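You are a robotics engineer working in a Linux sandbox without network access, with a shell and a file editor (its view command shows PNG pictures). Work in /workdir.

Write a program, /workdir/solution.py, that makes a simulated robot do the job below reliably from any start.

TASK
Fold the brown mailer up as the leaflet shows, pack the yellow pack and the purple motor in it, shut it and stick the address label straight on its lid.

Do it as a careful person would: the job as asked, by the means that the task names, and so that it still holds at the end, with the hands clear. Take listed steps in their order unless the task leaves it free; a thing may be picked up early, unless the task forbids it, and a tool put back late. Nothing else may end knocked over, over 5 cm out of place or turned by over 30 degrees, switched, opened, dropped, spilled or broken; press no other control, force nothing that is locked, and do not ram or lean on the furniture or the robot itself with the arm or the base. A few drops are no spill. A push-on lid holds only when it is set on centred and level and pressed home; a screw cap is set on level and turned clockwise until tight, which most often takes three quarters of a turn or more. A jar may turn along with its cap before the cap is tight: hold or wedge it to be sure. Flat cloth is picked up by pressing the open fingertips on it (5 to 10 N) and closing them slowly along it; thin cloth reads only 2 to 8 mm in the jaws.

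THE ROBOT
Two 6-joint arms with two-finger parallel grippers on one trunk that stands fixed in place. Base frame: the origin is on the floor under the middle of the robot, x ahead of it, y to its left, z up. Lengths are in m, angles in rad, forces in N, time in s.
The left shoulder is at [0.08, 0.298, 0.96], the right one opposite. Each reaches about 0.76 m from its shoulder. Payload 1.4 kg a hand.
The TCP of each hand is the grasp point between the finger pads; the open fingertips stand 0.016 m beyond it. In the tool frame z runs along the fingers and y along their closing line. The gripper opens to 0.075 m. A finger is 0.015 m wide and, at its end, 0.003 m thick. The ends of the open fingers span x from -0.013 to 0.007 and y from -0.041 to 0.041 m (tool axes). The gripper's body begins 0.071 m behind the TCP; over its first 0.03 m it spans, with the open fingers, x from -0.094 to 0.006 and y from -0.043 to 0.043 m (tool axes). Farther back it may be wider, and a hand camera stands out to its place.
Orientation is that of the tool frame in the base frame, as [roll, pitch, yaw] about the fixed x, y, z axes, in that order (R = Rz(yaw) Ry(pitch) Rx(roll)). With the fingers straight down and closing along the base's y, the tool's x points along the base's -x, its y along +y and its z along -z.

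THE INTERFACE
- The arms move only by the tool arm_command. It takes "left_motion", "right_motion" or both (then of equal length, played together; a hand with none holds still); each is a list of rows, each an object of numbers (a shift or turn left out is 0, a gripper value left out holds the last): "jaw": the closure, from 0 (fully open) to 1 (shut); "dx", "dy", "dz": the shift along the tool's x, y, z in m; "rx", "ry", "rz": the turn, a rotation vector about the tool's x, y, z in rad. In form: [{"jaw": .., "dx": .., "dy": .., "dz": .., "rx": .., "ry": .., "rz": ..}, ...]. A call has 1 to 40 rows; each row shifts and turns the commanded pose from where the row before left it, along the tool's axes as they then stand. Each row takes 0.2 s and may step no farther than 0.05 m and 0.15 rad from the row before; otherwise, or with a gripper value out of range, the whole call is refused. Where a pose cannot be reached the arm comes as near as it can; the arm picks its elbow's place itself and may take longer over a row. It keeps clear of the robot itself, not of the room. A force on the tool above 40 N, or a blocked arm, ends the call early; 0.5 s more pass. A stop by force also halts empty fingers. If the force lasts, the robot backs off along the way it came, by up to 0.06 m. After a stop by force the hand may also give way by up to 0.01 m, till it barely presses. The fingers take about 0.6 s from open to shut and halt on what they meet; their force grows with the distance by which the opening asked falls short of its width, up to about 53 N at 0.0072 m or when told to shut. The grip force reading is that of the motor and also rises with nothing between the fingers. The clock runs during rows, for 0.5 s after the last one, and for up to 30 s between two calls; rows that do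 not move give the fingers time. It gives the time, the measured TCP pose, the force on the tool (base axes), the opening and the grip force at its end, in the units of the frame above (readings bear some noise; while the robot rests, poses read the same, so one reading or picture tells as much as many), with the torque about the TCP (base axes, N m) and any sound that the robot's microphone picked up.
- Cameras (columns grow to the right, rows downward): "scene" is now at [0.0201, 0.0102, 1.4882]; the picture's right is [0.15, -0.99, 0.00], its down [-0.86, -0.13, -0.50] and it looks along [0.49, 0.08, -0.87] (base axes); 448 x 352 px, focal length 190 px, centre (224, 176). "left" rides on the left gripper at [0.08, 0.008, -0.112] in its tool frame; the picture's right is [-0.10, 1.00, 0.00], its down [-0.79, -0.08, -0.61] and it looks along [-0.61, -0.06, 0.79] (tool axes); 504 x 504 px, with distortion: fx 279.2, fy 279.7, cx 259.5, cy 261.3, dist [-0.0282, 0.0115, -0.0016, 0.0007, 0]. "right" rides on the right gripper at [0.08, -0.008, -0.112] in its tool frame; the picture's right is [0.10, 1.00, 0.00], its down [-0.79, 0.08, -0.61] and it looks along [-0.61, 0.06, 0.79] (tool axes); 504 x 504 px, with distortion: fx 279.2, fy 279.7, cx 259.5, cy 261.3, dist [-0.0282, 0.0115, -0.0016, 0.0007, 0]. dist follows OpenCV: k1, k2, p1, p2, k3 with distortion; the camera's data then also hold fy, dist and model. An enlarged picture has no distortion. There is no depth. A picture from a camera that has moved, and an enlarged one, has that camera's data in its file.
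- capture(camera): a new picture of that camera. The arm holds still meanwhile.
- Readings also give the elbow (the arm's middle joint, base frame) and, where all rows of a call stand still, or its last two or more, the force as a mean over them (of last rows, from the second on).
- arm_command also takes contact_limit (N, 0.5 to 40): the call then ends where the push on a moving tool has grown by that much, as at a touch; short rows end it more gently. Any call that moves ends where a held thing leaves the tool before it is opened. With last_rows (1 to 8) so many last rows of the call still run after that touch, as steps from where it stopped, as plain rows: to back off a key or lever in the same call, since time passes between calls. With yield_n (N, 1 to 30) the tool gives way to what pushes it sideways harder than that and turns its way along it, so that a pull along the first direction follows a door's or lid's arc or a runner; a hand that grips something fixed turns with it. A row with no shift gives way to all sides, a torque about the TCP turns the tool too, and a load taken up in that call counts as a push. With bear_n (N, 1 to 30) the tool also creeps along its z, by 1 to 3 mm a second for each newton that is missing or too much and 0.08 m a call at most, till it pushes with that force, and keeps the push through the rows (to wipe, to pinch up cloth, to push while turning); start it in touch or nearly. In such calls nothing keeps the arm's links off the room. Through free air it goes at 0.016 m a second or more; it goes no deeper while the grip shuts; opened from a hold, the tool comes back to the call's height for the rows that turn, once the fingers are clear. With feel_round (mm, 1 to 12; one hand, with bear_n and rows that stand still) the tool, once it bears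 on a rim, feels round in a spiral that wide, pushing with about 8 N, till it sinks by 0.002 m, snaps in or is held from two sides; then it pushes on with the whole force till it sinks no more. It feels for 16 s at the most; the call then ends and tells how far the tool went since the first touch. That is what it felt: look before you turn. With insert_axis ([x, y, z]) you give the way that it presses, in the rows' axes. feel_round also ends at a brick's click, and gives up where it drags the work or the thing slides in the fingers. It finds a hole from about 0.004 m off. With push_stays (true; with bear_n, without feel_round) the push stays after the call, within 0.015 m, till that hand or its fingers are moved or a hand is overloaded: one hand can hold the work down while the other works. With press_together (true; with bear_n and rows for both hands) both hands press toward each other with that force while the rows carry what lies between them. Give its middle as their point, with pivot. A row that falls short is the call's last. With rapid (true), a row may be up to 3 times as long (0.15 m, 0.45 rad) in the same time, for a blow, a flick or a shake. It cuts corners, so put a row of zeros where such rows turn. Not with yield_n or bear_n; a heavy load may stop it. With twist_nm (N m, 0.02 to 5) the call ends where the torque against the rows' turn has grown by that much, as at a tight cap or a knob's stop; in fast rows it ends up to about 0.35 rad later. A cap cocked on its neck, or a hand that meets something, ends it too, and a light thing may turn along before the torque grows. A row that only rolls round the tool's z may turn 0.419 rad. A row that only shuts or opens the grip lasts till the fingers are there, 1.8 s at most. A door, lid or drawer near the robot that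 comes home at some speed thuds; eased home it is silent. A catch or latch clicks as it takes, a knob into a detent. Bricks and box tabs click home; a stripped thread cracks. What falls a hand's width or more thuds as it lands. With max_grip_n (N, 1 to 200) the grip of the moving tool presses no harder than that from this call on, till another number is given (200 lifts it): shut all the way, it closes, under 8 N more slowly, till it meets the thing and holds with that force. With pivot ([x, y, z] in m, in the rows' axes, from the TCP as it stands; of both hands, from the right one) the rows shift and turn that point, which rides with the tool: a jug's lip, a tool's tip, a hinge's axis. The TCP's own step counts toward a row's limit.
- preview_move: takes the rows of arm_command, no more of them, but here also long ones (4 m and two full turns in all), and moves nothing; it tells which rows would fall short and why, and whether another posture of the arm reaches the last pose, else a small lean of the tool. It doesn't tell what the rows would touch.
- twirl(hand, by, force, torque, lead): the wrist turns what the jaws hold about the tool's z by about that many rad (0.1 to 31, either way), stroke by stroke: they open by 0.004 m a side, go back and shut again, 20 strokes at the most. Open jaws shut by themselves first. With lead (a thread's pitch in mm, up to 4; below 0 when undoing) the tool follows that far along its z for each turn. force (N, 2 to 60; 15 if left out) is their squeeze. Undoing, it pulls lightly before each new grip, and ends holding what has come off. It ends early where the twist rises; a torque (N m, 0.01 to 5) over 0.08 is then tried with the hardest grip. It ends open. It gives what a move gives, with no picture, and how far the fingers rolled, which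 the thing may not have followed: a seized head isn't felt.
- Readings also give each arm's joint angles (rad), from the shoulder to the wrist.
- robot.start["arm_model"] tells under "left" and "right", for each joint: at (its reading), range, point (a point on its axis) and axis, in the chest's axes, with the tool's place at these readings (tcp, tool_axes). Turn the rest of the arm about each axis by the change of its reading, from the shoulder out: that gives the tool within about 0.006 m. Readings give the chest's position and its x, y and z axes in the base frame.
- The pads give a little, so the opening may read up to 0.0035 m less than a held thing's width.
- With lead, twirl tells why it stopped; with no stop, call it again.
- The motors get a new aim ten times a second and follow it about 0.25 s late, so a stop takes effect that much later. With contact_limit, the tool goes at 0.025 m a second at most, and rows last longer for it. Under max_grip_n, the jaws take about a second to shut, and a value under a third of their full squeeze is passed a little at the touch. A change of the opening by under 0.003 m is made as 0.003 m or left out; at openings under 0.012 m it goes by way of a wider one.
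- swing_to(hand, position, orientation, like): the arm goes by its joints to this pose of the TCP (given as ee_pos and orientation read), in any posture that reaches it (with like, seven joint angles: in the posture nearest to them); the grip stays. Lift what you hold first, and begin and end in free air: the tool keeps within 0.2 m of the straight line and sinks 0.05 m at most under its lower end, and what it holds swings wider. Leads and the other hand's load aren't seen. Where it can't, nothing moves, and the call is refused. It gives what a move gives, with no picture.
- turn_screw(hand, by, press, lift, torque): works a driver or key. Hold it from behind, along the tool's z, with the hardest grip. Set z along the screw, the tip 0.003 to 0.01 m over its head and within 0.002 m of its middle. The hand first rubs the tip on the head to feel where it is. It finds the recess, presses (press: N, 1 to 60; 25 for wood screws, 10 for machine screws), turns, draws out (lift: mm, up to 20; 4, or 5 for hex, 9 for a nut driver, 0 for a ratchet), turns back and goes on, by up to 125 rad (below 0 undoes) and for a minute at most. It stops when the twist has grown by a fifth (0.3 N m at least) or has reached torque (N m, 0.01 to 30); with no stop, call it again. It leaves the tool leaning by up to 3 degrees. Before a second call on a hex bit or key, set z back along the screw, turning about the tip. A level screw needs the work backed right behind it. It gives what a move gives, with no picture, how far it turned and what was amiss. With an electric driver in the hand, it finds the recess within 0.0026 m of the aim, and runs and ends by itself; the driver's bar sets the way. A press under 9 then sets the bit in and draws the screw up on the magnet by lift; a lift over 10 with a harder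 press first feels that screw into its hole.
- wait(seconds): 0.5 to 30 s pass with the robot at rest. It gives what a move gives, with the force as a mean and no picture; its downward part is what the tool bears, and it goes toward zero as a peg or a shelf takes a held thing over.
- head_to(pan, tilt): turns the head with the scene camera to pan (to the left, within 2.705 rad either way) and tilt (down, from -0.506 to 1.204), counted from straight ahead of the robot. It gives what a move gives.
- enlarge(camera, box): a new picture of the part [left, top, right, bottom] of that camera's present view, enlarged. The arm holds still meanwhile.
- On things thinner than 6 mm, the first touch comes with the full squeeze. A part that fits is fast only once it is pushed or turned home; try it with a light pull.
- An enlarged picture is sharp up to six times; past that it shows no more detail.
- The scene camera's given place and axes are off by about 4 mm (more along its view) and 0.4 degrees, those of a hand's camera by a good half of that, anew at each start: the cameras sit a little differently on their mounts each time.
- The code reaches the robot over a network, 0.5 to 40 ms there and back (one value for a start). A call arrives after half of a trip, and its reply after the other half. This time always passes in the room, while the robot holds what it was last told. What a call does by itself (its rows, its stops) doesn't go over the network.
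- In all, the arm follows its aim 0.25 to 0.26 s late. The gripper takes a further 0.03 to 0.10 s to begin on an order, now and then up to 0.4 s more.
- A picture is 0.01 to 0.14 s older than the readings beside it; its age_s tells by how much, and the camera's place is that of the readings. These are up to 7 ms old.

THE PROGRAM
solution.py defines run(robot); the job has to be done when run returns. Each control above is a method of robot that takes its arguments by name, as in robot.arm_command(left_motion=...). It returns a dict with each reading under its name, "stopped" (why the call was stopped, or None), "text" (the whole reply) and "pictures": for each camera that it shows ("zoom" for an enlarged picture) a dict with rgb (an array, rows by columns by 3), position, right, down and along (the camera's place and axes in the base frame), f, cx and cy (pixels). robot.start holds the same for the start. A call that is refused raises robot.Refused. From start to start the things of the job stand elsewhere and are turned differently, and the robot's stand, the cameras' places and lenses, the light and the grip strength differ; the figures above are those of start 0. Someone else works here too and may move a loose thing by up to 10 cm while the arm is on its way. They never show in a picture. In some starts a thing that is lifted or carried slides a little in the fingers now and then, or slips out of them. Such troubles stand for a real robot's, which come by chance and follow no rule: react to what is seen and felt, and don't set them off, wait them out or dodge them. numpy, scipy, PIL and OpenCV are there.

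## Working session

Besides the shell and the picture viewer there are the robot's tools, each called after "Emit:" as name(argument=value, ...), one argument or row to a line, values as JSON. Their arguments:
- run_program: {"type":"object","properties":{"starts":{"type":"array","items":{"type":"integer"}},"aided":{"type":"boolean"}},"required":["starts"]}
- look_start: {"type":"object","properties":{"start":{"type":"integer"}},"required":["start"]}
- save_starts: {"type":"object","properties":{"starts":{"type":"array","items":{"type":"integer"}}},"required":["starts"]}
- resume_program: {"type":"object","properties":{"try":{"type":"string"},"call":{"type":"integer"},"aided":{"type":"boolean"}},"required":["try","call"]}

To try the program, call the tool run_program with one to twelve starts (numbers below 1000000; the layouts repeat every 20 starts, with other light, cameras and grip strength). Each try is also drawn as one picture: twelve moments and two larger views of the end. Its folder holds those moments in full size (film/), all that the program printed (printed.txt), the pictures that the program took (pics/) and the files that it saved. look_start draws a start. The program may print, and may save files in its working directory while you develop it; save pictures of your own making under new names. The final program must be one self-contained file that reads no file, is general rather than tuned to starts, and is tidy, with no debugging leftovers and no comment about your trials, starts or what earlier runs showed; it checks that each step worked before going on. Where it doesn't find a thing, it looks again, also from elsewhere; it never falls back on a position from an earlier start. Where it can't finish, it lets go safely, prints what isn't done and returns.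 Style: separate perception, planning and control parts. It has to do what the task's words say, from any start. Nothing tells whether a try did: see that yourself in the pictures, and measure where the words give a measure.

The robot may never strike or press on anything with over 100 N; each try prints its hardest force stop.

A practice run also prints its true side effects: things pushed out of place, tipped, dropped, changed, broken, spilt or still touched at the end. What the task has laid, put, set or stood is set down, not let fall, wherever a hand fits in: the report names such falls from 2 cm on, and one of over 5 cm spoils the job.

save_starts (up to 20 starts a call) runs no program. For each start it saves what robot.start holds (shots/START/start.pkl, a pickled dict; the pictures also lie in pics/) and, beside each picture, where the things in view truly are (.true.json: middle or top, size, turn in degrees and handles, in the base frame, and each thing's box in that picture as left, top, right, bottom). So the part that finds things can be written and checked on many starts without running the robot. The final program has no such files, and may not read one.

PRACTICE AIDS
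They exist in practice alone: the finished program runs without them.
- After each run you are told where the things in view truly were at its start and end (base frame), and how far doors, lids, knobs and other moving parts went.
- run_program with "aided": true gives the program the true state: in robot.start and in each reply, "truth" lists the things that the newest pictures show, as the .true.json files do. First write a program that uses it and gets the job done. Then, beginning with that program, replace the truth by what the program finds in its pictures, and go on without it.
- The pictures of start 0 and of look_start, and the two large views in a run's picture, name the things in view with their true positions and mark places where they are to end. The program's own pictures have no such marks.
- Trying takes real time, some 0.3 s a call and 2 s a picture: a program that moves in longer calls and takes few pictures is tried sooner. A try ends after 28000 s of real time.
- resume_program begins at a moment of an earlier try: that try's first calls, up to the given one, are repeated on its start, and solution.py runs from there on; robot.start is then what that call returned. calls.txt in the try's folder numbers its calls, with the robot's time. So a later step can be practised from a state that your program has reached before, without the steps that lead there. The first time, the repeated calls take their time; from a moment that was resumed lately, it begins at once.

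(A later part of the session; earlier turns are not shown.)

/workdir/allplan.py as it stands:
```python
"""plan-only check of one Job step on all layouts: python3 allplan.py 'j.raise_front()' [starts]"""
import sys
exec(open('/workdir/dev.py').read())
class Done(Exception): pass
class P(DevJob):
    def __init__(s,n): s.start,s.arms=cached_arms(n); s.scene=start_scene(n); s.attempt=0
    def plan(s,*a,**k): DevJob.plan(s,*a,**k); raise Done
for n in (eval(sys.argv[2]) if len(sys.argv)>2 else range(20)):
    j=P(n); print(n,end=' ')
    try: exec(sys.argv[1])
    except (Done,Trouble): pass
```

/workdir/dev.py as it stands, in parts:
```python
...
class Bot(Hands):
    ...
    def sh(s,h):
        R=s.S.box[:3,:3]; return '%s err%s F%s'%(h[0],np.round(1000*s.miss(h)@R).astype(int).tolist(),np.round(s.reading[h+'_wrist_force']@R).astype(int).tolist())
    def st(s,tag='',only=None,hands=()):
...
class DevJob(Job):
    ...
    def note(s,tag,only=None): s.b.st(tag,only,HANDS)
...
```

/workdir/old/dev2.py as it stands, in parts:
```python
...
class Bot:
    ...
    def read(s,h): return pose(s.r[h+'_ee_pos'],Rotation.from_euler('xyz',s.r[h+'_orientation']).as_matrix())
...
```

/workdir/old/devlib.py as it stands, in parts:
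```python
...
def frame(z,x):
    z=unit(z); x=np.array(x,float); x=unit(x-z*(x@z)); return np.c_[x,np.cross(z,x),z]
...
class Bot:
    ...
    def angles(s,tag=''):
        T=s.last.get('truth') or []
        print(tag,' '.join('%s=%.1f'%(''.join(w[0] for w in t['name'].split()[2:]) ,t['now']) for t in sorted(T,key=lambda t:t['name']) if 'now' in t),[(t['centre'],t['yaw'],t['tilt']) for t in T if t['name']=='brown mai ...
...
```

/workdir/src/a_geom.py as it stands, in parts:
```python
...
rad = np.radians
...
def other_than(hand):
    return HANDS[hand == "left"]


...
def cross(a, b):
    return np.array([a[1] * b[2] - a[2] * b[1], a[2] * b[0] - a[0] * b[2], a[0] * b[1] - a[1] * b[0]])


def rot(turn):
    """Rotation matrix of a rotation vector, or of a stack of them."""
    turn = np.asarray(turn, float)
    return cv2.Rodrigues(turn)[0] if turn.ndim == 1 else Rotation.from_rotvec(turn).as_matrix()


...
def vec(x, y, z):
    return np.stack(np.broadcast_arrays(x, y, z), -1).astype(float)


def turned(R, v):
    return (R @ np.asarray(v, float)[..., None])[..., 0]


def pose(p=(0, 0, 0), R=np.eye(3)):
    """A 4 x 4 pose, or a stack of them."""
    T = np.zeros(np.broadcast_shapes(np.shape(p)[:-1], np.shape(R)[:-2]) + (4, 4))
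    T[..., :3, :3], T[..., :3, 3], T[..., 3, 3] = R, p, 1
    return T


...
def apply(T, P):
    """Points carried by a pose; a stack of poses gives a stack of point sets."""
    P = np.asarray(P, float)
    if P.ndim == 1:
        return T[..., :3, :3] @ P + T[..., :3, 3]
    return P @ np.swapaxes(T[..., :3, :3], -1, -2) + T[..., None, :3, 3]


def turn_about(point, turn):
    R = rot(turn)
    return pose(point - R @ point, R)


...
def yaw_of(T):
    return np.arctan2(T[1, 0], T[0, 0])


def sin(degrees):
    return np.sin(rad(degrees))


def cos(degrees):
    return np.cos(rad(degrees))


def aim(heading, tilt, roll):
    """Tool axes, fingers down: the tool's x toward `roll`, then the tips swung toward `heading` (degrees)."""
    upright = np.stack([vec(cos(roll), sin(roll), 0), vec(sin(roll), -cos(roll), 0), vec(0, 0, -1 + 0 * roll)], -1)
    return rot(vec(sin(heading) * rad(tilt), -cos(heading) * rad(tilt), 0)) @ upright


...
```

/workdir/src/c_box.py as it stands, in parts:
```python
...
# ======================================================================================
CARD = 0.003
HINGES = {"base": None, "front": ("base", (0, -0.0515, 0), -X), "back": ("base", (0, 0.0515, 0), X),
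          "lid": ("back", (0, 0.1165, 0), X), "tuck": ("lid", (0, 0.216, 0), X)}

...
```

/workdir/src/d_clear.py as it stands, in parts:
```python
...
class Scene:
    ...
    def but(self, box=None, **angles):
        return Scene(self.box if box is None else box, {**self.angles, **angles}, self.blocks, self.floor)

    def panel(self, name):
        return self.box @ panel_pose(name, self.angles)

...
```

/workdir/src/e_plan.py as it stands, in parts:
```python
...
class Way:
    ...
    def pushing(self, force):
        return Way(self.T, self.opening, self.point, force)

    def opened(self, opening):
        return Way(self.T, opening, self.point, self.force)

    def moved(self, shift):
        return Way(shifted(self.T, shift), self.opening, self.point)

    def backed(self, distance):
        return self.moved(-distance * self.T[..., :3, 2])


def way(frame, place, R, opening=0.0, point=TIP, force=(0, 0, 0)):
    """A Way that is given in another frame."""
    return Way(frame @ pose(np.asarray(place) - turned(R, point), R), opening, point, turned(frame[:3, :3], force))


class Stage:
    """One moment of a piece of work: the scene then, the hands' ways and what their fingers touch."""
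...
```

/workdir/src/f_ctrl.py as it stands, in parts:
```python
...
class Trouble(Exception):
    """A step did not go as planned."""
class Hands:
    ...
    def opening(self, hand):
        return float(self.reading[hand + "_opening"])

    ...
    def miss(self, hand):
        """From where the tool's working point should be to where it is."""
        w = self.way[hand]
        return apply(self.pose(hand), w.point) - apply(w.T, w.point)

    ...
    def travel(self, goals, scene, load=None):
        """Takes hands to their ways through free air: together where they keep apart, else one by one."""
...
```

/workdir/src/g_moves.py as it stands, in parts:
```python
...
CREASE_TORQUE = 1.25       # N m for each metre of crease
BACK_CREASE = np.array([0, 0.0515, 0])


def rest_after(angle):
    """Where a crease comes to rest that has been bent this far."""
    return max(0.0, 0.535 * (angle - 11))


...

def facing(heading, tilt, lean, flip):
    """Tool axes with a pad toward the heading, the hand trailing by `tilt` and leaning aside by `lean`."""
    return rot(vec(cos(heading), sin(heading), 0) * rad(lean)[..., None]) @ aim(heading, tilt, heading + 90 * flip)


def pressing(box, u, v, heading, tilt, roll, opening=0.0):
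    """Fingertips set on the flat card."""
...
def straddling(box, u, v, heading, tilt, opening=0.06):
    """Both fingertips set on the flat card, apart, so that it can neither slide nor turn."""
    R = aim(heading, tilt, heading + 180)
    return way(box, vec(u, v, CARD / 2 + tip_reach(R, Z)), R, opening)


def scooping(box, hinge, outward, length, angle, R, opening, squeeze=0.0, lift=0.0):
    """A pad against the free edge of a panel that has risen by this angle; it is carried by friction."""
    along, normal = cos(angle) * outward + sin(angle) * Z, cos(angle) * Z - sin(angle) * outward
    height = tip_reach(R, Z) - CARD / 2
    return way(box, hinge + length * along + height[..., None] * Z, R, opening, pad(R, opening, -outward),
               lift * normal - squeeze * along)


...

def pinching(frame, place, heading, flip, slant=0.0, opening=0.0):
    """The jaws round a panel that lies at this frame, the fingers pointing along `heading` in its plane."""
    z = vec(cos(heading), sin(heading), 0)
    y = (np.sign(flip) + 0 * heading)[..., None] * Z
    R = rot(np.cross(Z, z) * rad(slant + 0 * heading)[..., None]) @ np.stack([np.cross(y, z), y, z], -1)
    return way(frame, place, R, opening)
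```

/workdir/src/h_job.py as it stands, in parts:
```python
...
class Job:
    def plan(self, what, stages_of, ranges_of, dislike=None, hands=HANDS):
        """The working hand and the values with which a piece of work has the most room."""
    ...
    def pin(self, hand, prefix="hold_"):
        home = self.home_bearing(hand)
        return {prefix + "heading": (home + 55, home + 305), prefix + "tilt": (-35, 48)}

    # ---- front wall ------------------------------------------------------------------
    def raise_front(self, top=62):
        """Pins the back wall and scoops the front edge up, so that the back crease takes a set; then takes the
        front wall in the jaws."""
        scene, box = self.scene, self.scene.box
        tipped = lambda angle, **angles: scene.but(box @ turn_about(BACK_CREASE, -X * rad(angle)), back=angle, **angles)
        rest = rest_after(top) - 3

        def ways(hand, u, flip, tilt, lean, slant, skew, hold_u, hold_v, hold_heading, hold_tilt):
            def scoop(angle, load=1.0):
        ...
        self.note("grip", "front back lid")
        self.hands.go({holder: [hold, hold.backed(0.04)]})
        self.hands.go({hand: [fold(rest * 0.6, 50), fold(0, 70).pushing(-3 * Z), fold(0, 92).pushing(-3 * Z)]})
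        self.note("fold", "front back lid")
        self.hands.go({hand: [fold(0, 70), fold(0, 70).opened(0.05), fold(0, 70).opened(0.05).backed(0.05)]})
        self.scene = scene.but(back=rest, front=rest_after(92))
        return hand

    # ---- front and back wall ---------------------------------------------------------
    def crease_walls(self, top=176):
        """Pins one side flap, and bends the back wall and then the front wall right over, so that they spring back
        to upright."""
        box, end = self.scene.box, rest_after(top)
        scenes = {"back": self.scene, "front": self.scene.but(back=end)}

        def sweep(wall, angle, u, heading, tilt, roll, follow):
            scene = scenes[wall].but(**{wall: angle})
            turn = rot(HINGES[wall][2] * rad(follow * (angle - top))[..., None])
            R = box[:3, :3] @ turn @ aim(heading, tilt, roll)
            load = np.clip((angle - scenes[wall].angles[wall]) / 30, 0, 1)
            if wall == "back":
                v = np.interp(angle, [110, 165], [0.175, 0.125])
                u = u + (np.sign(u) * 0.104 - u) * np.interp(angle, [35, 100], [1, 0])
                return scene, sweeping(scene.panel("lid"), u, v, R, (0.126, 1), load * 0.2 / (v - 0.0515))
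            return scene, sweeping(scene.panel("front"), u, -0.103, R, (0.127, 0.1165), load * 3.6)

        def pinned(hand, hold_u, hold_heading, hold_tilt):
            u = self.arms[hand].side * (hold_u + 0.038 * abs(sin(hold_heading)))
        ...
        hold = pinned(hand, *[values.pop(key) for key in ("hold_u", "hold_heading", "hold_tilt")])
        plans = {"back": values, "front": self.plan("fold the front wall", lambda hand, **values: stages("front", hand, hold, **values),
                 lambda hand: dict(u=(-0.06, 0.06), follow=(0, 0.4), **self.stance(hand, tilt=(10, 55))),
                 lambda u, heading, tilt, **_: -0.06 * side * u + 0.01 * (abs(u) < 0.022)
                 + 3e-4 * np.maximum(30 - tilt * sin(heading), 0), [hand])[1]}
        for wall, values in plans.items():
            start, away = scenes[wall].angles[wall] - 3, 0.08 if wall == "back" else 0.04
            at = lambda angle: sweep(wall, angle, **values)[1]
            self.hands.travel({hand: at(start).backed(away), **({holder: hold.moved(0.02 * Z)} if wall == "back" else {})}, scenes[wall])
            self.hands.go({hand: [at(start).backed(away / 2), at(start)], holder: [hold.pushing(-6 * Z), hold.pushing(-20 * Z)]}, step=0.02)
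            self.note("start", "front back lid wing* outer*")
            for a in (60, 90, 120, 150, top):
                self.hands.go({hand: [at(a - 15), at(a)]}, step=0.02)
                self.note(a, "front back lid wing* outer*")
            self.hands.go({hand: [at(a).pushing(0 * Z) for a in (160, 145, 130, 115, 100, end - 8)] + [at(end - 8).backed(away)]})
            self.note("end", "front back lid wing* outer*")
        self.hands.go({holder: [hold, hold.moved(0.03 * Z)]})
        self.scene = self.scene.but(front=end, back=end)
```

Emit:
run_program(
  starts=[3],
  aided=true,
)

```text
start 3: the program crashed; ended at 37 s after 14 calls; force stops 0; side effects: none; picture: runs/040_start3/film.png
truly, at the start (base frame, m): brown mailer middle [0.415, -0.01, 0.75], turned -90.0 degrees; yellow pack middle [0.58, 0.354, 0.762], turned -41.0 degrees; brown mailer inside top [0.419, -0.01, 0.752], turned -90.0 degrees; purple motor middle [0.569, 0.187, 0.767], turned 68.0 degrees; address label middle [0.418, -0.325, 0.824], turned -90.0 degrees; brown mailer left inner wall middle [0.415, 0.177, 0.75], turned to -0.0 degrees (shut 90.0, open 0.0); brown mailer left wall top middle [0.415, 0.142, 0.75], turned to -0.0 degrees (shut 90.0, open 0.0); brown mailer right front ear middle [0.332, -0.113, 0.75], turned to -0.0 degrees (shut 90.0, open 0.0); brown mailer left front ear middle [0.332, 0.093, 0.75], turned to -0.0 degrees (shut 90.0, open 0.0); brown mailer left outer wall middle [0.415, 0.106, 0.75], turned to -0.0 degrees (shut 90.0, open 0.0); brown mailer right wall top middle [0.415, -0.162, 0.75], turned to -0.0 degrees (shut 90.0, open 0.0); brown mailer right outer wall middle [0.415, -0.126, 0.75], turned to 0.0 degrees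 (shut 90.0, open 0.0); brown mailer right inner wall middle [0.415, -0.197, 0.75], turned to -0.0 degrees (shut 90.0, open 0.0); brown mailer front wall middle [0.331, -0.01, 0.75], turned to 0.0 degrees (shut 90.0, open 0.0); brown mailer left back ear middle [0.498, 0.093, 0.75], turned to 0.0 degrees (shut 90.0, open 0.0); brown mailer right back ear middle [0.498, -0.113, 0.75], turned to 0.0 degrees (shut 90.0, open 0.0)
truly, at the end (base frame, m): brown mailer middle [0.415, -0.01, 0.75], turned -90.0 degrees; yellow pack middle [0.58, 0.354, 0.762], turned -41.0 degrees; brown mailer inside top [0.419, -0.01, 0.752], turned -90.0 degrees; purple motor middle [0.569, 0.187, 0.767], turned 68.0 degrees; address label middle [0.418, -0.325, 0.824], turned -90.0 degrees; label feeder middle [0.461, -0.325, 0.786], turned -90.0 degrees; brown mailer left inner wall middle [0.415, 0.177, 0.751], turned to -0.0 degrees (shut 90.0, open 0.0); brown mailer right inner wall middle [0.415, -0.197, 0.751], turned to -0.0 degrees (shut 90.0, open 0.0); brown mailer left wall top middle [0.415, 0.142, 0.751], turned to -0.0 degrees (shut 90.0, open 0.0); brown mailer right wall top middle [0.415, -0.162, 0.751], turned to -0.0 degrees (shut 90.0, open 0.0); brown mailer left front ear middle [0.332, 0.092, 0.751], turned to -0.0 degrees (shut 90.0, open 0.0); brown mailer right front ear middle [0.332, -0.113, 0.751], turned to 0.0 degrees (shut 90.0, open 0.0); brown mailer left outer wall middle [0.415, 0.106, 0.751], turned to 0.1 degrees (shut 90.0, open 0.0); brown mailer right outer wall middle [0.415, -0.126, 0.751], turned to 0.1 degrees (shut 90.0, open 0.0); brown mailer left back ear middle [0.497, 0.092, 0.751], turned to 0.0 degrees (shut 90.0, open 0.0); brown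 mailer right back ear middle [0.497, -0.113, 0.751], turned to 0.0 degrees (shut 90.0, open 0.0)
truly, parts that move: brown mailer left inner wall turns from 90 (shut) to 0 (open) degrees: -0 at the start, -0 to -0 on the way, -0 at the end; brown mailer left wall top turns from 90 (shut) to 0 (open) degrees: -0 at the start, -0 to -0 on the way, -0 at the end; brown mailer right front ear turns from 90 (shut) to 0 (open) degrees: -0 at the start, -0 to -0 on the way, 0 at the end; brown mailer left front ear turns from 90 (shut) to 0 (open) degrees: -0 at the start, -0 to -0 on the way, -0 at the end; brown mailer left outer wall turns from 90 (shut) to 0 (open) degrees: -0 at the start, -0 to 0.1 on the way, 0.1 at the end; brown mailer right wall top turns from 90 (shut) to 0 (open) degrees: -0 at the start, -0 to -0 on the way, -0 at the end; brown mailer right outer wall turns from 90 (shut) to 0 (open) degrees: 0 at the start, 0 to 0.4 on the way, 0.1 at the end; brown mailer right inner wall turns from 90 (shut) to 0 (open) degrees: -0 at the start, -0 to -0 on the way, -0 at the end
_u=0.0496 hold_v=0.0809 hold_heading=172 hold_tilt=-32.8 room 10 cost 12 4.2s
down back=-0 front=-0 | 415 -10 -90.0 t0 l err[-4, 1, 1] F[1, 3, 17] r err[0, -1, 0] F[0, 1, 3]
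scoop back=-0 front=-0 | 415 -10 -90.0 t0 l err[-1, -1, 0] F[-2, 0, 17] r err[2, 2, 0] F[1, -6, 4]
10 back=8 front=4 lid=0 | 416 -10 -90.0 t8 l err[-1, -1, 1] F[-1, -1, 18] r err[2, 2, -1] F[-2, -4, -2]
top back=-0 front=4 lid=0 | 415 -10 -90.0 t0 l err[-1, -2, 1] F[1, 0, 17] r err[8, 1, -5] F[1, -2, -1]
rest back=-0 front=0 lid=0 | 415 -10 -90.0 t0 l err[-3, 0, 0] F[-1, -1, 16] r err[1, -1, -2] F[-1, 0, 0]
grip back=-0 front=0 lid=0 | 415 -10 -90.0 t0 l err[-3, 0, 0] F[-1, -2, 14] r err[1, -1, 0] F[1, 1, 0]
fold back=-0 front=0 lid=0 | 415 -10 -90.0 t0 l err[0, -2, -4] F[0, 1, -1] r err[8, -6, -12] F[0, -3, 1]
look t=37  | 415 -10 -90.0 t0
MARK  14 t=37
NO PLAN fold the back wall right u=0.0478 follow=0 hold_u=0.15 heading=167 tilt=62.1 roll=-95.6 hold_heading=-17.9 hold_tilt=20 -0.03268636080060705
Traceback (most recent call last):
  File "solution.py", line 3, in run
    j=DevJob(robot,3); j.look(); h=j.raise_front(); j.look(); j.b.mark(); j.crease_walls(); j.look(); j.b.mark()
                                                                          ~~~~~~~~~~~~~~^^
  File "/workdir/src/h_job.py", line 132, in crease_walls
    hand, values = self.plan("fold the back wall", back_stages, lambda hand: dict(
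                   ~~~~~~~~~^^^^^^^^^^^^^^^^^^^^^^^^^^^^^^^^^^^^^^^^^^^^^^^^^^^^^^
  File "<string>", line 69, in plan
  File "/workdir/src/h_job.py", line 15, in plan
    raise Trouble("no room to " + what)
<run_path>.Trouble: no room to fold the back wall
```

```bash
cd /workdir
python3 - <<'E'
s=open('src/g_moves.py').read()
a=s.index('def pinching')
s=s[:a]+'''def pinching(frame, place, heading, flip, opening=0.0):
    """The jaws round a panel that lies at this frame, the fingers pointing along `heading` in its plane."""
    z = vec(cos(heading), sin(heading), 0)
    y = (np.sign(flip) + 0 * heading)[..., None] * Z
    return way(frame, place, np.stack([np.cross(y, z), y, z], -1), opening)
'''
s=s.replace('''def facing(heading, tilt, lean, flip):
    """Tool axes with a pad toward the heading, the hand trailing by `tilt` and leaning aside by `lean`."""
    return rot(vec(cos(heading), sin(heading), 0) * rad(lean)[..., None]) @ aim(heading, tilt, heading + 90 * flip)


''','')
s=s.replace("turned(frame[:3, :3], force)","turned(frame[..., :3, :3], force)")
open('src/g_moves.py','w').write(s)
s=open('src/e_plan.py').read()
s=s.replace("turned(frame[:3, :3], force)","turned(frame[..., :3, :3], force)")
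open('src/e_plan.py','w').write(s)
s=open('src/a_geom.py').read()
s=s.replace("return pose(point - R @ point, R)","return pose(point - turned(R, point), R)")
open('src/a_geom.py','w').write(s)
s=open('src/h_job.py').read()
a=s.index('    def raise_front'); b=s.index('    # ---- front and back wall')
s=s[:a]+'''    def raise_front(self, scooped=34, top=72):
        """Pins the back wall, scoops the front edge up and takes it in the jaws; then bends the back crease and the
        front one far enough for a finger to get under the walls."""
        scene, box = self.scene, self.scene.box
        tipped = lambda angle, **angles: scene.but(box @ turn_about(BACK_CREASE, -X * rad(angle)), back=angle, **angles)
        low, rest = rest_after(scooped) - 1, rest_after(top) - 3
        wall = ["front", "front_earL", "front_earR"]

        def ways(scoop_u, scoop_flip, u, flip, slant, skew, hold_u, hold_v, hold_heading, hold_tilt):
            def scoop(angle, load=1.0):
                return scooping(box, BACK_CREASE + vec(scoop_u, 0, 0), -Y, 0.168, angle, aim(90, 6, 90 + 90 * np.sign(scoop_flip)),
                                0.024, load * 5.5, load * min(angle / 8, 1.4))
            place = vec(u, -0.094, 0)
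            grip = pinching(tipped(low).box @ turn_about(place, vec(-rad(slant), 0, 0)), place, 90 + skew, flip, 0.05)
            fold = lambda tip, angle: pinching(tipped(tip, front=angle).panel("front"), place, 90 + skew, flip)
            return scoop, grip, fold, straddling(box, hold_u, hold_v + 0.032 * abs(cos(hold_heading)), hold_heading, hold_tilt)

        def stages(hand, **values):
            scoop, grip, fold, hold = ways(**values)
            held = {other_than(hand): hold.pushing(-16 * Z - 2 * box[:3, 1])}
            return ([Stage(tipped(angle), {hand: scoop(angle), **held}, wall) for angle in (0, scooped)]
                    + [Stage(tipped(low), {hand: w, **held}, wall) for w in (grip, grip.backed(0.03))]
                    + [Stage(tipped(tip, front=angle), {hand: fold(tip, angle), **held}, wall) for tip, angle in ((14, 42), (top, 10))]
                    + [Stage(scene.but(back=rest, front=angle), {hand: fold(0, angle)}, wall) for angle in (70, 92)])

        hand, values = self.plan("raise the front wall", stages, lambda hand: dict(
            scoop_u=(-0.07, 0.07), scoop_flip=(-1, 1), u=(-0.062, 0.062), flip=(-1, 1), slant=(25, 48), skew=(-45, 45),
            hold_u=(-0.06, 0.06), hold_v=(0.078, 0.108), **self.pin(other_than(hand))),
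            lambda scoop_u, u, hold_u, skew, **_: 0.05 * abs(scoop_u - hold_u) + 0.01 * (abs(u) < 0.028)
            + 0.01 * (abs(scoop_u) < 0.022) + 3e-5 * abs(skew))
        holder = other_than(hand)
        scoop, grip, fold, hold = ways(**values)
        forward = box[:3, 1]
        before = scoop(0, 0).moved(-0.009 * forward)
        self.hands.travel({holder: hold.moved(0.025 * Z), hand: before.moved(0.025 * Z)}, scene)
        self.hands.go({holder: [hold.moved(0.003 * Z), hold.pushing(-16 * Z)],
                       hand: [before.moved(0.002 * Z), before.pushing(-3 * Z)]}, step=0.012)
        self.hands.go({holder: [hold.pushing(-16 * Z), hold.pushing(-16 * Z - 2 * forward)],
                       hand: [scoop(0, 0).pushing(forward - 5 * Z), scoop(0).pushing(5.5 * forward - 6 * Z)]}, step=0.004)
        self.note("scoop", "front back")
        self.hands.go({hand: [scoop(angle) for angle in (0, 1, 4, 10, 20, scooped)]}, step=0.009)
        self.note("top", "front back lid")
        if self.hands.miss(hand) @ forward > 0.014:
            raise Trouble("the front edge slipped off the finger")
        self.hands.go({hand: [scoop(22, 0.5), scoop(low, 0.1), scoop(low, 0).moved(-0.008 * forward), grip.backed(0.03), grip],
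                       holder: [hold.pushing(-16 * Z)]})
        self.note("rest", "front back lid")
        self.hands.go({hand: [fold(14, 42).opened(0.018), fold(14, 42), fold(14, 42)]}, step=0.01)
        self.note("grip %.4f" % self.hands.opening(hand), "front back lid")
        self.hands.go({hand: [fold(35, 28), fold(55, 17), fold(top, 10)]})
        self.note("tip", "front back lid")
        self.hands.go({hand: [fold(50, 22), fold(rest, 35)], holder: [hold.pushing(-16 * Z), hold.pushing(-10 * Z), hold, hold.backed(0.04)]})
        self.hands.go({hand: [fold(rest * 0.5, 50), fold(0, 70).pushing(-3 * Z), fold(0, 92).pushing(-3 * Z)]})
        self.note("fold", "front back lid")
        self.hands.go({hand: [fold(0, 70), fold(0, 70).opened(0.05), fold(0, 70).opened(0.05).backed(0.05)]})
        self.scene = scene.but(back=rest, front=rest_after(92))
        return hand

'''+s[b:]
open('src/h_job.py','w').write(s)
E
WHY=1 python3 dry.py 3 2>&1 | cut -c1-220 | head -14;  python3 allplan.py 'j.raise_front()' | sed 's/scoop_u=.*room/room/'
```

```text
plan raise the front wall left scoop_u=-0.0692 scoop_flip=0.18 u=-0.048 flip=0.513 slant=45 skew=-12 hold_u=0.0237 hold_v=0.106 hold_heading=183 hold_tilt=44.1 room 17 cost 5 3.1s
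    0 l sl0.76/0.75 all19 fl19 tr84 motor169 | r sl0.45/0.52 all20 fl20 tr268 feeder58 arms 104/52
    1 l sl0.63/0.63 all26 fl112 tr132 front26 | r sl0.45/0.52 all20 fl20 tr268 outerR48 arms 44/17
    2 l sl0.45/0.45 all32 fl32 tr33 front49 | r sl0.45/0.52 all20 fl20 tr268 outerR48 arms 35/17
    3 l sl0.42/0.42 all36 fl56 tr31 front78 | r sl0.45/0.52 all20 fl20 tr268 outerR48 arms 21/36
    4 l sl0.47/0.47 all19 fl77 tr63 front19 | r sl0.45/0.52 all20 fl20 tr268 outerR48 arms 19/24
    5 l sl0.63/0.63 all19 fl158 tr224 front19 | r sl0.45/0.52 all20 fl20 tr268 topR41 arms 24/36
    6 l sl0.56/0.56 all19 fl58 tr91 front19
    7 l sl0.77/0.77 all19 fl61 tr149 front19
MARK  14 t=28
plan fold the back wall right u=0.0582 follow=0.0216 hold_u=0.15 heading=162 tilt=50.3 roll=-89.5 hold_heading=174 hold_tilt=-1.84 room 17 cost 1 3.3s
    0 r sl0.25/0.25 all17 fl20 tr298 wingR17 | l sl0.32/0.32 all21 fl21 tr144 front_earL50 arms 165/195
    1 r sl0.51/0.49 all27 fl136 tr214 wingR27 | l sl0.32/0.32 all18 fl21 tr144 back_earL18 arms 109/116
    2 r sl0.56/0.56 all21 fl103 tr98 wingR21 | l sl0.32/0.32 all21 fl21 tr144 tuck22 arms 115/104
0 plan raise the front wall right room 18 cost 0 4.0s
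1 plan raise the front wall left room 16 cost 6 3.6s
2 NO PLAN raise the front wall right scoop_u=-0.07 scoop_flip=-0.677 u=0.0342 flip=0.19 slant=46.6 skew=-35.1 hold_u=-0.0326 hold_v=0.102 hold_heading=251 hold_tilt=33.2 -0.05705152587269405
3 plan raise the front wall left room 17 cost 5 3.1s
4 plan raise the front wall left room 2 cost 32 4.7s
5 plan raise the front wall left room 18 cost 0 3.6s
6 plan raise the front wall left room 17 cost 5 3.9s
7 plan raise the front wall left room 14 cost 4 3.8s
8 plan raise the front wall right room 17 cost 3 3.3s
9 plan raise the front wall left room 5 cost 24 4.2s
10 plan raise the front wall left room 18 cost 0 3.6s
11 plan raise the front wall right room 18 cost 5 3.6s
12 plan raise the front wall left room 0 cost 41 3.9s
13 plan raise the front wall left room 16 cost 4 3.4s
14 plan raise the front wall left room 17 cost 5 3.2s
15 plan raise the front wall left room 11 cost 5 4.0s
16 plan raise the front wall left room 5 cost 25 3.8s
17 plan raise the front wall right room 11 cost 4 3.5s
18 plan raise the front wall right room 17 cost 4 3.3s
19 plan raise the front wall right room 17 cost 1 3.8s
```

Emit:
run_program(
  starts=[3],
  aided=true,
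)

```text
start 3: the program crashed; ended at 33 s after 14 calls; force stops 0; side effects: none; picture: runs/041_start3/film.png
truly, at the start (base frame, m): brown mailer middle [0.415, -0.01, 0.75], turned -90.0 degrees; yellow pack middle [0.58, 0.354, 0.762], turned -41.0 degrees; brown mailer inside top [0.419, -0.01, 0.752], turned -90.0 degrees; purple motor middle [0.569, 0.187, 0.767], turned 68.0 degrees; address label middle [0.418, -0.325, 0.824], turned -90.0 degrees; brown mailer left inner wall middle [0.415, 0.177, 0.75], turned to -0.0 degrees (shut 90.0, open 0.0); brown mailer left wall top middle [0.415, 0.142, 0.75], turned to -0.0 degrees (shut 90.0, open 0.0); brown mailer right front ear middle [0.332, -0.113, 0.75], turned to -0.0 degrees (shut 90.0, open 0.0); brown mailer left front ear middle [0.332, 0.093, 0.75], turned to -0.0 degrees (shut 90.0, open 0.0); brown mailer left outer wall middle [0.415, 0.106, 0.75], turned to -0.0 degrees (shut 90.0, open 0.0); brown mailer right wall top middle [0.415, -0.162, 0.75], turned to -0.0 degrees (shut 90.0, open 0.0); brown mailer right outer wall middle [0.415, -0.126, 0.75], turned to 0.0 degrees (shut 90.0, open 0.0); brown mailer right inner wall middle [0.415, -0.197, 0.75], turned to -0.0 degrees (shut 90.0, open 0.0); brown mailer front wall middle [0.331, -0.01, 0.75], turned to 0.0 degrees (shut 90.0, open 0.0); brown mailer left back ear middle [0.498, 0.093, 0.75], turned to 0.0 degrees (shut 90.0, open 0.0); brown mailer right back ear middle [0.498, -0.113, 0.75], turned to 0.0 degrees (shut 90.0, open 0.0)
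truly, at the end (base frame, m): brown mailer middle [0.422, -0.01, 0.764], turned -90.0 degrees; yellow pack middle [0.58, 0.354, 0.762], turned -41.0 degrees; brown mailer inside top [0.426, -0.01, 0.764], turned -90.0 degrees; purple motor middle [0.569, 0.187, 0.767], turned 68.0 degrees; address label middle [0.418, -0.325, 0.824], turned -90.0 degrees; label feeder middle [0.461, -0.325, 0.786], turned -90.0 degrees; brown mailer left inner wall middle [0.423, 0.177, 0.765], turned to -0.0 degrees (shut 90.0, open 0.0); brown mailer right inner wall middle [0.421, -0.197, 0.764], turned to -0.0 degrees (shut 90.0, open 0.0); brown mailer left front ear middle [0.356, 0.093, 0.804], turned to 0.0 degrees (shut 90.0, open 0.0); brown mailer right front ear middle [0.355, -0.112, 0.804], turned to 0.0 degrees (shut 90.0, open 0.0); brown mailer left wall top middle [0.422, 0.142, 0.764], turned to -0.0 degrees (shut 90.0, open 0.0); brown mailer right wall top middle [0.421, -0.162, 0.764], turned to -0.0 degrees (shut 90.0, open 0.0); brown mailer left outer wall middle [0.422, 0.106, 0.764], turned to 0.3 degrees (shut 90.0, open 0.0); brown mailer right outer wall middle [0.421, -0.126, 0.764], turned to 0.0 degrees (shut 90.0, open 0.0); brown mailer right back ear middle [0.502, -0.113, 0.751], turned to 0.0 degrees (shut 90.0, open 0.0); brown mailer left back ear middle [0.503, 0.092, 0.751], turned to 0.1 degrees (shut 90.0, open 0.0)
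truly, parts that move: brown mailer left inner wall turns from 90 (shut) to 0 (open) degrees: -0 at the start, -0 to -0 on the way, -0 at the end; brown mailer left wall top turns from 90 (shut) to 0 (open) degrees: -0 at the start, -0 to -0 on the way, -0 at the end; brown mailer right front ear turns from 90 (shut) to 0 (open) degrees: -0 at the start, -0 to -0 on the way, 0 at the end; brown mailer left front ear turns from 90 (shut) to 0 (open) degrees: -0 at the start, -0 to -0 on the way, 0 at the end; brown mailer left outer wall turns from 90 (shut) to 0 (open) degrees: -0 at the start, -0 to 0.4 on the way, 0.3 at the end; brown mailer right wall top turns from 90 (shut) to 0 (open) degrees: -0 at the start, -0 to -0 on the way, -0 at the end; brown mailer right outer wall turns from 90 (shut) to 0 (open) degrees: 0 at the start, 0 to 0.2 on the way, 0 at the end; brown mailer right inner wall turns from 90 (shut) to 0 (open) degrees: -0 at the start, -0 to -0 on the way, -0 at the end
op_flip=0.18 u=-0.048 flip=0.513 slant=45 skew=-12 hold_u=0.0237 hold_v=0.106 hold_heading=183 hold_tilt=44.1 room 17 cost 5 3.3s
scoop back=-0 front=-0 | 415 -10 -90.0 t0 l err[-1, 2, 0] F[-2, -7, 4] r err[2, -3, -2] F[1, 0, 17]
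top back=27 front=7 lid=2 | 421 -10 -90.0 t29 l err[-2, 0, -4] F[-1, -7, -3] r err[2, -2, -2] F[1, -6, 15]
rest back=6 front=1 lid=0 | 415 -10 -90.0 t6 l err[0, 0, -1] F[-2, -2, 1] r err[3, -2, -1] F[0, -3, 16]
grip 0.0027 back=9 front=47 lid=0 | 416 -10 -90.0 t10 l err[-3, -1, -3] F[0, -1, 1] r err[3, -1, -1] F[0, -3, 16]
tip back=56 front=27 lid=2 | 440 -10 -90.0 t59 l err[-4, -7, -16] F[-2, -1, -5] r err[3, 0, -2] F[0, -14, 9]
fold back=13 front=89 lid=-1 | 419 -10 -90.0 t0 l err[-2, 3, 5] F[-3, -2, 4] r err[1, 0, -3] F[0, 0, -1]
look t=33 back=16 front=43 | 422 -10 -90.0 t15
MARK  14 t=33
NO PLAN fold the back wall right u=0.058 follow=0.000357 hold_u=0.145 heading=163 tilt=65.6 roll=-85.9 hold_heading=105 hold_tilt=3.59 -0.03184805168688121
Traceback (most recent call last):
  File "solution.py", line 3, in run
    j=DevJob(robot,3); j.look(); h=j.raise_front(); j.look(); j.b.mark(); j.crease_walls(); j.look(); j.b.mark()
                                                                          ~~~~~~~~~~~~~~^^
  File "/workdir/src/h_job.py", line 132, in crease_walls
    hand, values = self.plan("fold the back wall", back_stages, lambda hand: dict(
                   ~~~~~~~~~^^^^^^^^^^^^^^^^^^^^^^^^^^^^^^^^^^^^^^^^^^^^^^^^^^^^^^
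  File "<string>", line 69, in plan
  File "/workdir/src/h_job.py", line 15, in plan
    raise Trouble("no room to " + what)
<run_path>.Trouble: no room to fold the back wall
```

```bash
cd /workdir
python3 - <<'E'
s=open('src/d_clear.py').read()
s=s.replace('''    def panel(self, name):
''','''    def laid_flat(self):
        """The scene once the base, if it stands tipped about its back crease, is pressed down."""
        level = pose(np.r_[apply(self.box, BACK_CREASE)[:2], self.floor], rot(Z * yaw_of(self.box)))
        return self.but(level @ pose(-BACK_CREASE))

    def panel(self, name):
''')
open('src/d_clear.py','w').write(s)
s=open('src/g_moves.py').read()
s=s.replace("BACK_CREASE = np.array([0, 0.0515, 0])\n","")
open('src/g_moves.py','w').write(s)
s=open('src/c_box.py').read()
s=s.replace("CARD = 0.003\n","CARD = 0.003\nBACK_CREASE = np.array([0, 0.0515, 0])\n")
open('src/c_box.py','w').write(s)
s=open('src/h_job.py').read()
s=s.replace("scooped=34, top=72","scooped=36, top=78")
s=s.replace("low, rest = rest_after(scooped) - 1, rest_after(top) - 3","low, rest = 9, 27")
s=s.replace("[fold(35, 28), fold(55, 17), fold(top, 10)]","[fold(tip, angle).pushing(2.4 * tipped(tip).box[:3, 2]) for tip, angle in ((35, 28), (55, 20), (top, 16))]")
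s=s.replace("((14, 42), (top, 10))","((14, 42), (top, 16))")
s=s.replace('''        box, end = self.scene.box, rest_after(top)
        scenes = {"back": self.scene, "front": self.scene.but(back=end)}
''','''        flat, end = self.scene.laid_flat(), rest_after(top)
        box, scenes = flat.box, {"back": flat.but(back=flat.angles["back"] - 1), "front": flat.but(back=end)}
''')
s=s.replace('''            self.hands.travel({hand: at(start).backed(away), **({holder: hold.moved(0.02 * Z)} if wall == "back" else {})}, scenes[wall])
            self.hands.go({hand: [at(start).backed(away / 2), at(start)], holder: [hold.pushing(-6 * Z), hold.pushing(-20 * Z)]}, step=0.02)
''','''            if wall == "back":
                self.hands.travel({hand: at(start).backed(away), holder: hold.moved(0.065 * Z)}, self.scene)
                self.hands.go({holder: [hold.moved(0.004 * Z), hold.pushing(-8 * Z), hold.pushing(-20 * Z)]}, step=0.015)
            else:
                self.hands.travel({hand: at(start).backed(away)}, scenes[wall])
            self.hands.go({hand: [at(start)]}, step=0.02)
''')
s=s.replace("self.scene = self.scene.but(front=end, back=end)","self.scene = flat.but(front=end, back=end)")
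open('src/h_job.py','w').write(s)
s=open('dev.py').read()
s=s.replace("R=s.S.box[:3,:3]; return","R=rot(Z*yaw_of(s.S.box)); return")
open('dev.py','w').write(s)
E
python3 dry.py 3 2>&1 | cut -c1-220
```

```text
plan raise the front wall right scoop_u=0.0515 scoop_flip=-0.47 u=0.0377 flip=-0.154 slant=43.1 skew=15.2 hold_u=0.00844 hold_v=0.0797 hold_heading=174 hold_tilt=-33.4 room 14 cost 4 3.4s
MARK  14 t=29
plan fold the back wall right u=0.0633 follow=0.0115 hold_u=0.143 heading=171 tilt=38.2 roll=-165 hold_heading=174 hold_tilt=-7.72 room 12 cost 3 3.0s
plan fold the front wall right u=0.0221 follow=0.00176 heading=128 tilt=39.3 roll=-9.86 room 19 cost 1 1.7s
MARK  34 t=66
dry ok t=66
```

Emit:
run_program(
  starts=[3],
  aided=true,
)

```text
start 3: the program crashed; ended at 16 s after 6 calls; force stops 0; side effects: motor mailer back is still touched; motor mailer lid is still touched; picture: runs/042_start3/film.png
truly, at the start (base frame, m): brown mailer middle [0.415, -0.01, 0.75], turned -90.0 degrees; yellow pack middle [0.58, 0.354, 0.762], turned -41.0 degrees; brown mailer inside top [0.419, -0.01, 0.752], turned -90.0 degrees; purple motor middle [0.569, 0.187, 0.767], turned 68.0 degrees; address label middle [0.418, -0.325, 0.824], turned -90.0 degrees; brown mailer left inner wall middle [0.415, 0.177, 0.75], turned to -0.0 degrees (shut 90.0, open 0.0); brown mailer left wall top middle [0.415, 0.142, 0.75], turned to -0.0 degrees (shut 90.0, open 0.0); brown mailer right front ear middle [0.332, -0.113, 0.75], turned to -0.0 degrees (shut 90.0, open 0.0); brown mailer left front ear middle [0.332, 0.093, 0.75], turned to -0.0 degrees (shut 90.0, open 0.0); brown mailer left outer wall middle [0.415, 0.106, 0.75], turned to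 -0.0 degrees (shut 90.0, open 0.0); brown mailer right wall top middle [0.415, -0.162, 0.75], turned to -0.0 degrees (shut 90.0, open 0.0); brown mailer right outer wall middle [0.415, -0.126, 0.75], turned to 0.0 degrees (shut 90.0, open 0.0); brown mailer right inner wall middle [0.415, -0.197, 0.75], turned to -0.0 degrees (shut 90.0, open 0.0); brown mailer front wall middle [0.331, -0.01, 0.75], turned to 0.0 degrees (shut 90.0, open 0.0); brown mailer left back ear middle [0.498, 0.093, 0.75], turned to 0.0 degrees (shut 90.0, open 0.0); brown mailer right back ear middle [0.498, -0.113, 0.75], turned to 0.0 degrees (shut 90.0, open 0.0)
truly, at the end (base frame, m): brown mailer middle [0.415, -0.01, 0.753], turned -90.0 degrees; yellow pack middle [0.58, 0.354, 0.762], turned -41.0 degrees; brown mailer inside top [0.419, -0.01, 0.754], turned -90.0 degrees; purple motor middle [0.569, 0.187, 0.767], turned 68.0 degrees; brown mailer back wall middle [0.499, -0.01, 0.75], turned to 3.2 degrees (shut 90.0, open 0.0); parcel board middle [0.49, -0.01, 0.744], turned -90.0 degrees; brown mailer lid middle [0.581, -0.01, 0.75], turned to 0.0 degrees (shut 90.0, open 0.0); brown mailer left back ear middle [0.497, 0.093, 0.75], turned to 0.0 degrees (shut 90.0, open 0.0); brown mailer left lid wing middle [0.581, 0.086, 0.75], turned to 0.0 degrees (shut 90.0, open 0.0); brown mailer right back ear middle [0.497, -0.113, 0.75], turned to 0.0 degrees (shut 90.0, open 0.0); brown mailer right lid wing middle [0.581, -0.106, 0.75], turned to 0.0 degrees (shut 90.0, open 0.0); brown mailer front wall middle [0.331, -0.01, 0.758], turned to 0.1 degrees (shut 90.0, open 0.0); brown mailer right front ear middle [0.333, -0.113, 0.758], turned to 0.0 degrees (shut 90.0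, open 0.0); brown mailer tuck flap middle [0.66, -0.01, 0.75], turned to 0.0 degrees (shut 90.0, open 0.0); brown mailer right outer wall middle [0.415, -0.126, 0.753], turned to 0.4 degrees (shut 90.0, open 0.0); brown mailer left outer wall middle [0.415, 0.106, 0.753], turned to 0.5 degrees (shut 90.0, open 0.0)
truly, parts that move: brown mailer left inner wall turns from 90 (shut) to 0 (open) degrees: -0 at the start, -0 to -0 on the way, -0 at the end; brown mailer left wall top turns from 90 (shut) to 0 (open) degrees: -0 at the start, -0 to -0 on the way, -0 at the end; brown mailer right front ear turns from 90 (shut) to 0 (open) degrees: -0 at the start, -0 to -0 on the way, 0 at the end; brown mailer left front ear turns from 90 (shut) to 0 (open) degrees: -0 at the start, -0 to -0 on the way, -0 at the end; brown mailer left outer wall turns from 90 (shut) to 0 (open) degrees: -0 at the start, -0 to 0.5 on the way, 0.5 at the end; brown mailer right wall top turns from 90 (shut) to 0 (open) degrees: -0 at the start, -0 to -0 on the way, -0 at the end; brown mailer right outer wall turns from 90 (shut) to 0 (open) degrees: 0 at the start, 0 to 0.4 on the way, 0.4 at the end; brown mailer right inner wall turns from 90 (shut) to 0 (open) degrees: -0 at the start, -0 to -0 on the way, -0 at the end
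look t=2  | 415 -10 -90.0 t0
plan raise the front wall right scoop_u=0.0515 scoop_flip=-0.47 u=0.0377 flip=-0.154 slant=43.1 skew=15.2 hold_u=0.00844 hold_v=0.0797 hold_heading=174 hold_tilt=-33.4 room 14 cost 4 3.4s
scoop back=-0 front=-0 | 415 -10 -90.0 t0 l err[0, -2, 0] F[-1, 2, 16] r err[0, 2, 0] F[1, -5, 2]
top back=3 front=0 lid=0 | 415 -10 -90.0 t3 l err[-1, -1, 0] F[0, 2, 17] r err[-7, 26, 1] F[1, 0, -1]
Traceback (most recent call last):
  File "solution.py", line 3, in run
    j=DevJob(robot,3); j.look(); h=j.raise_front(); j.look(); j.b.mark(); j.crease_walls(); j.look(); j.b.mark()
                                   ~~~~~~~~~~~~~^^
  File "/workdir/src/h_job.py", line 85, in raise_front
    raise Trouble("the front edge slipped off the finger")
<run_path>.Trouble: the front edge slipped off the finger
```

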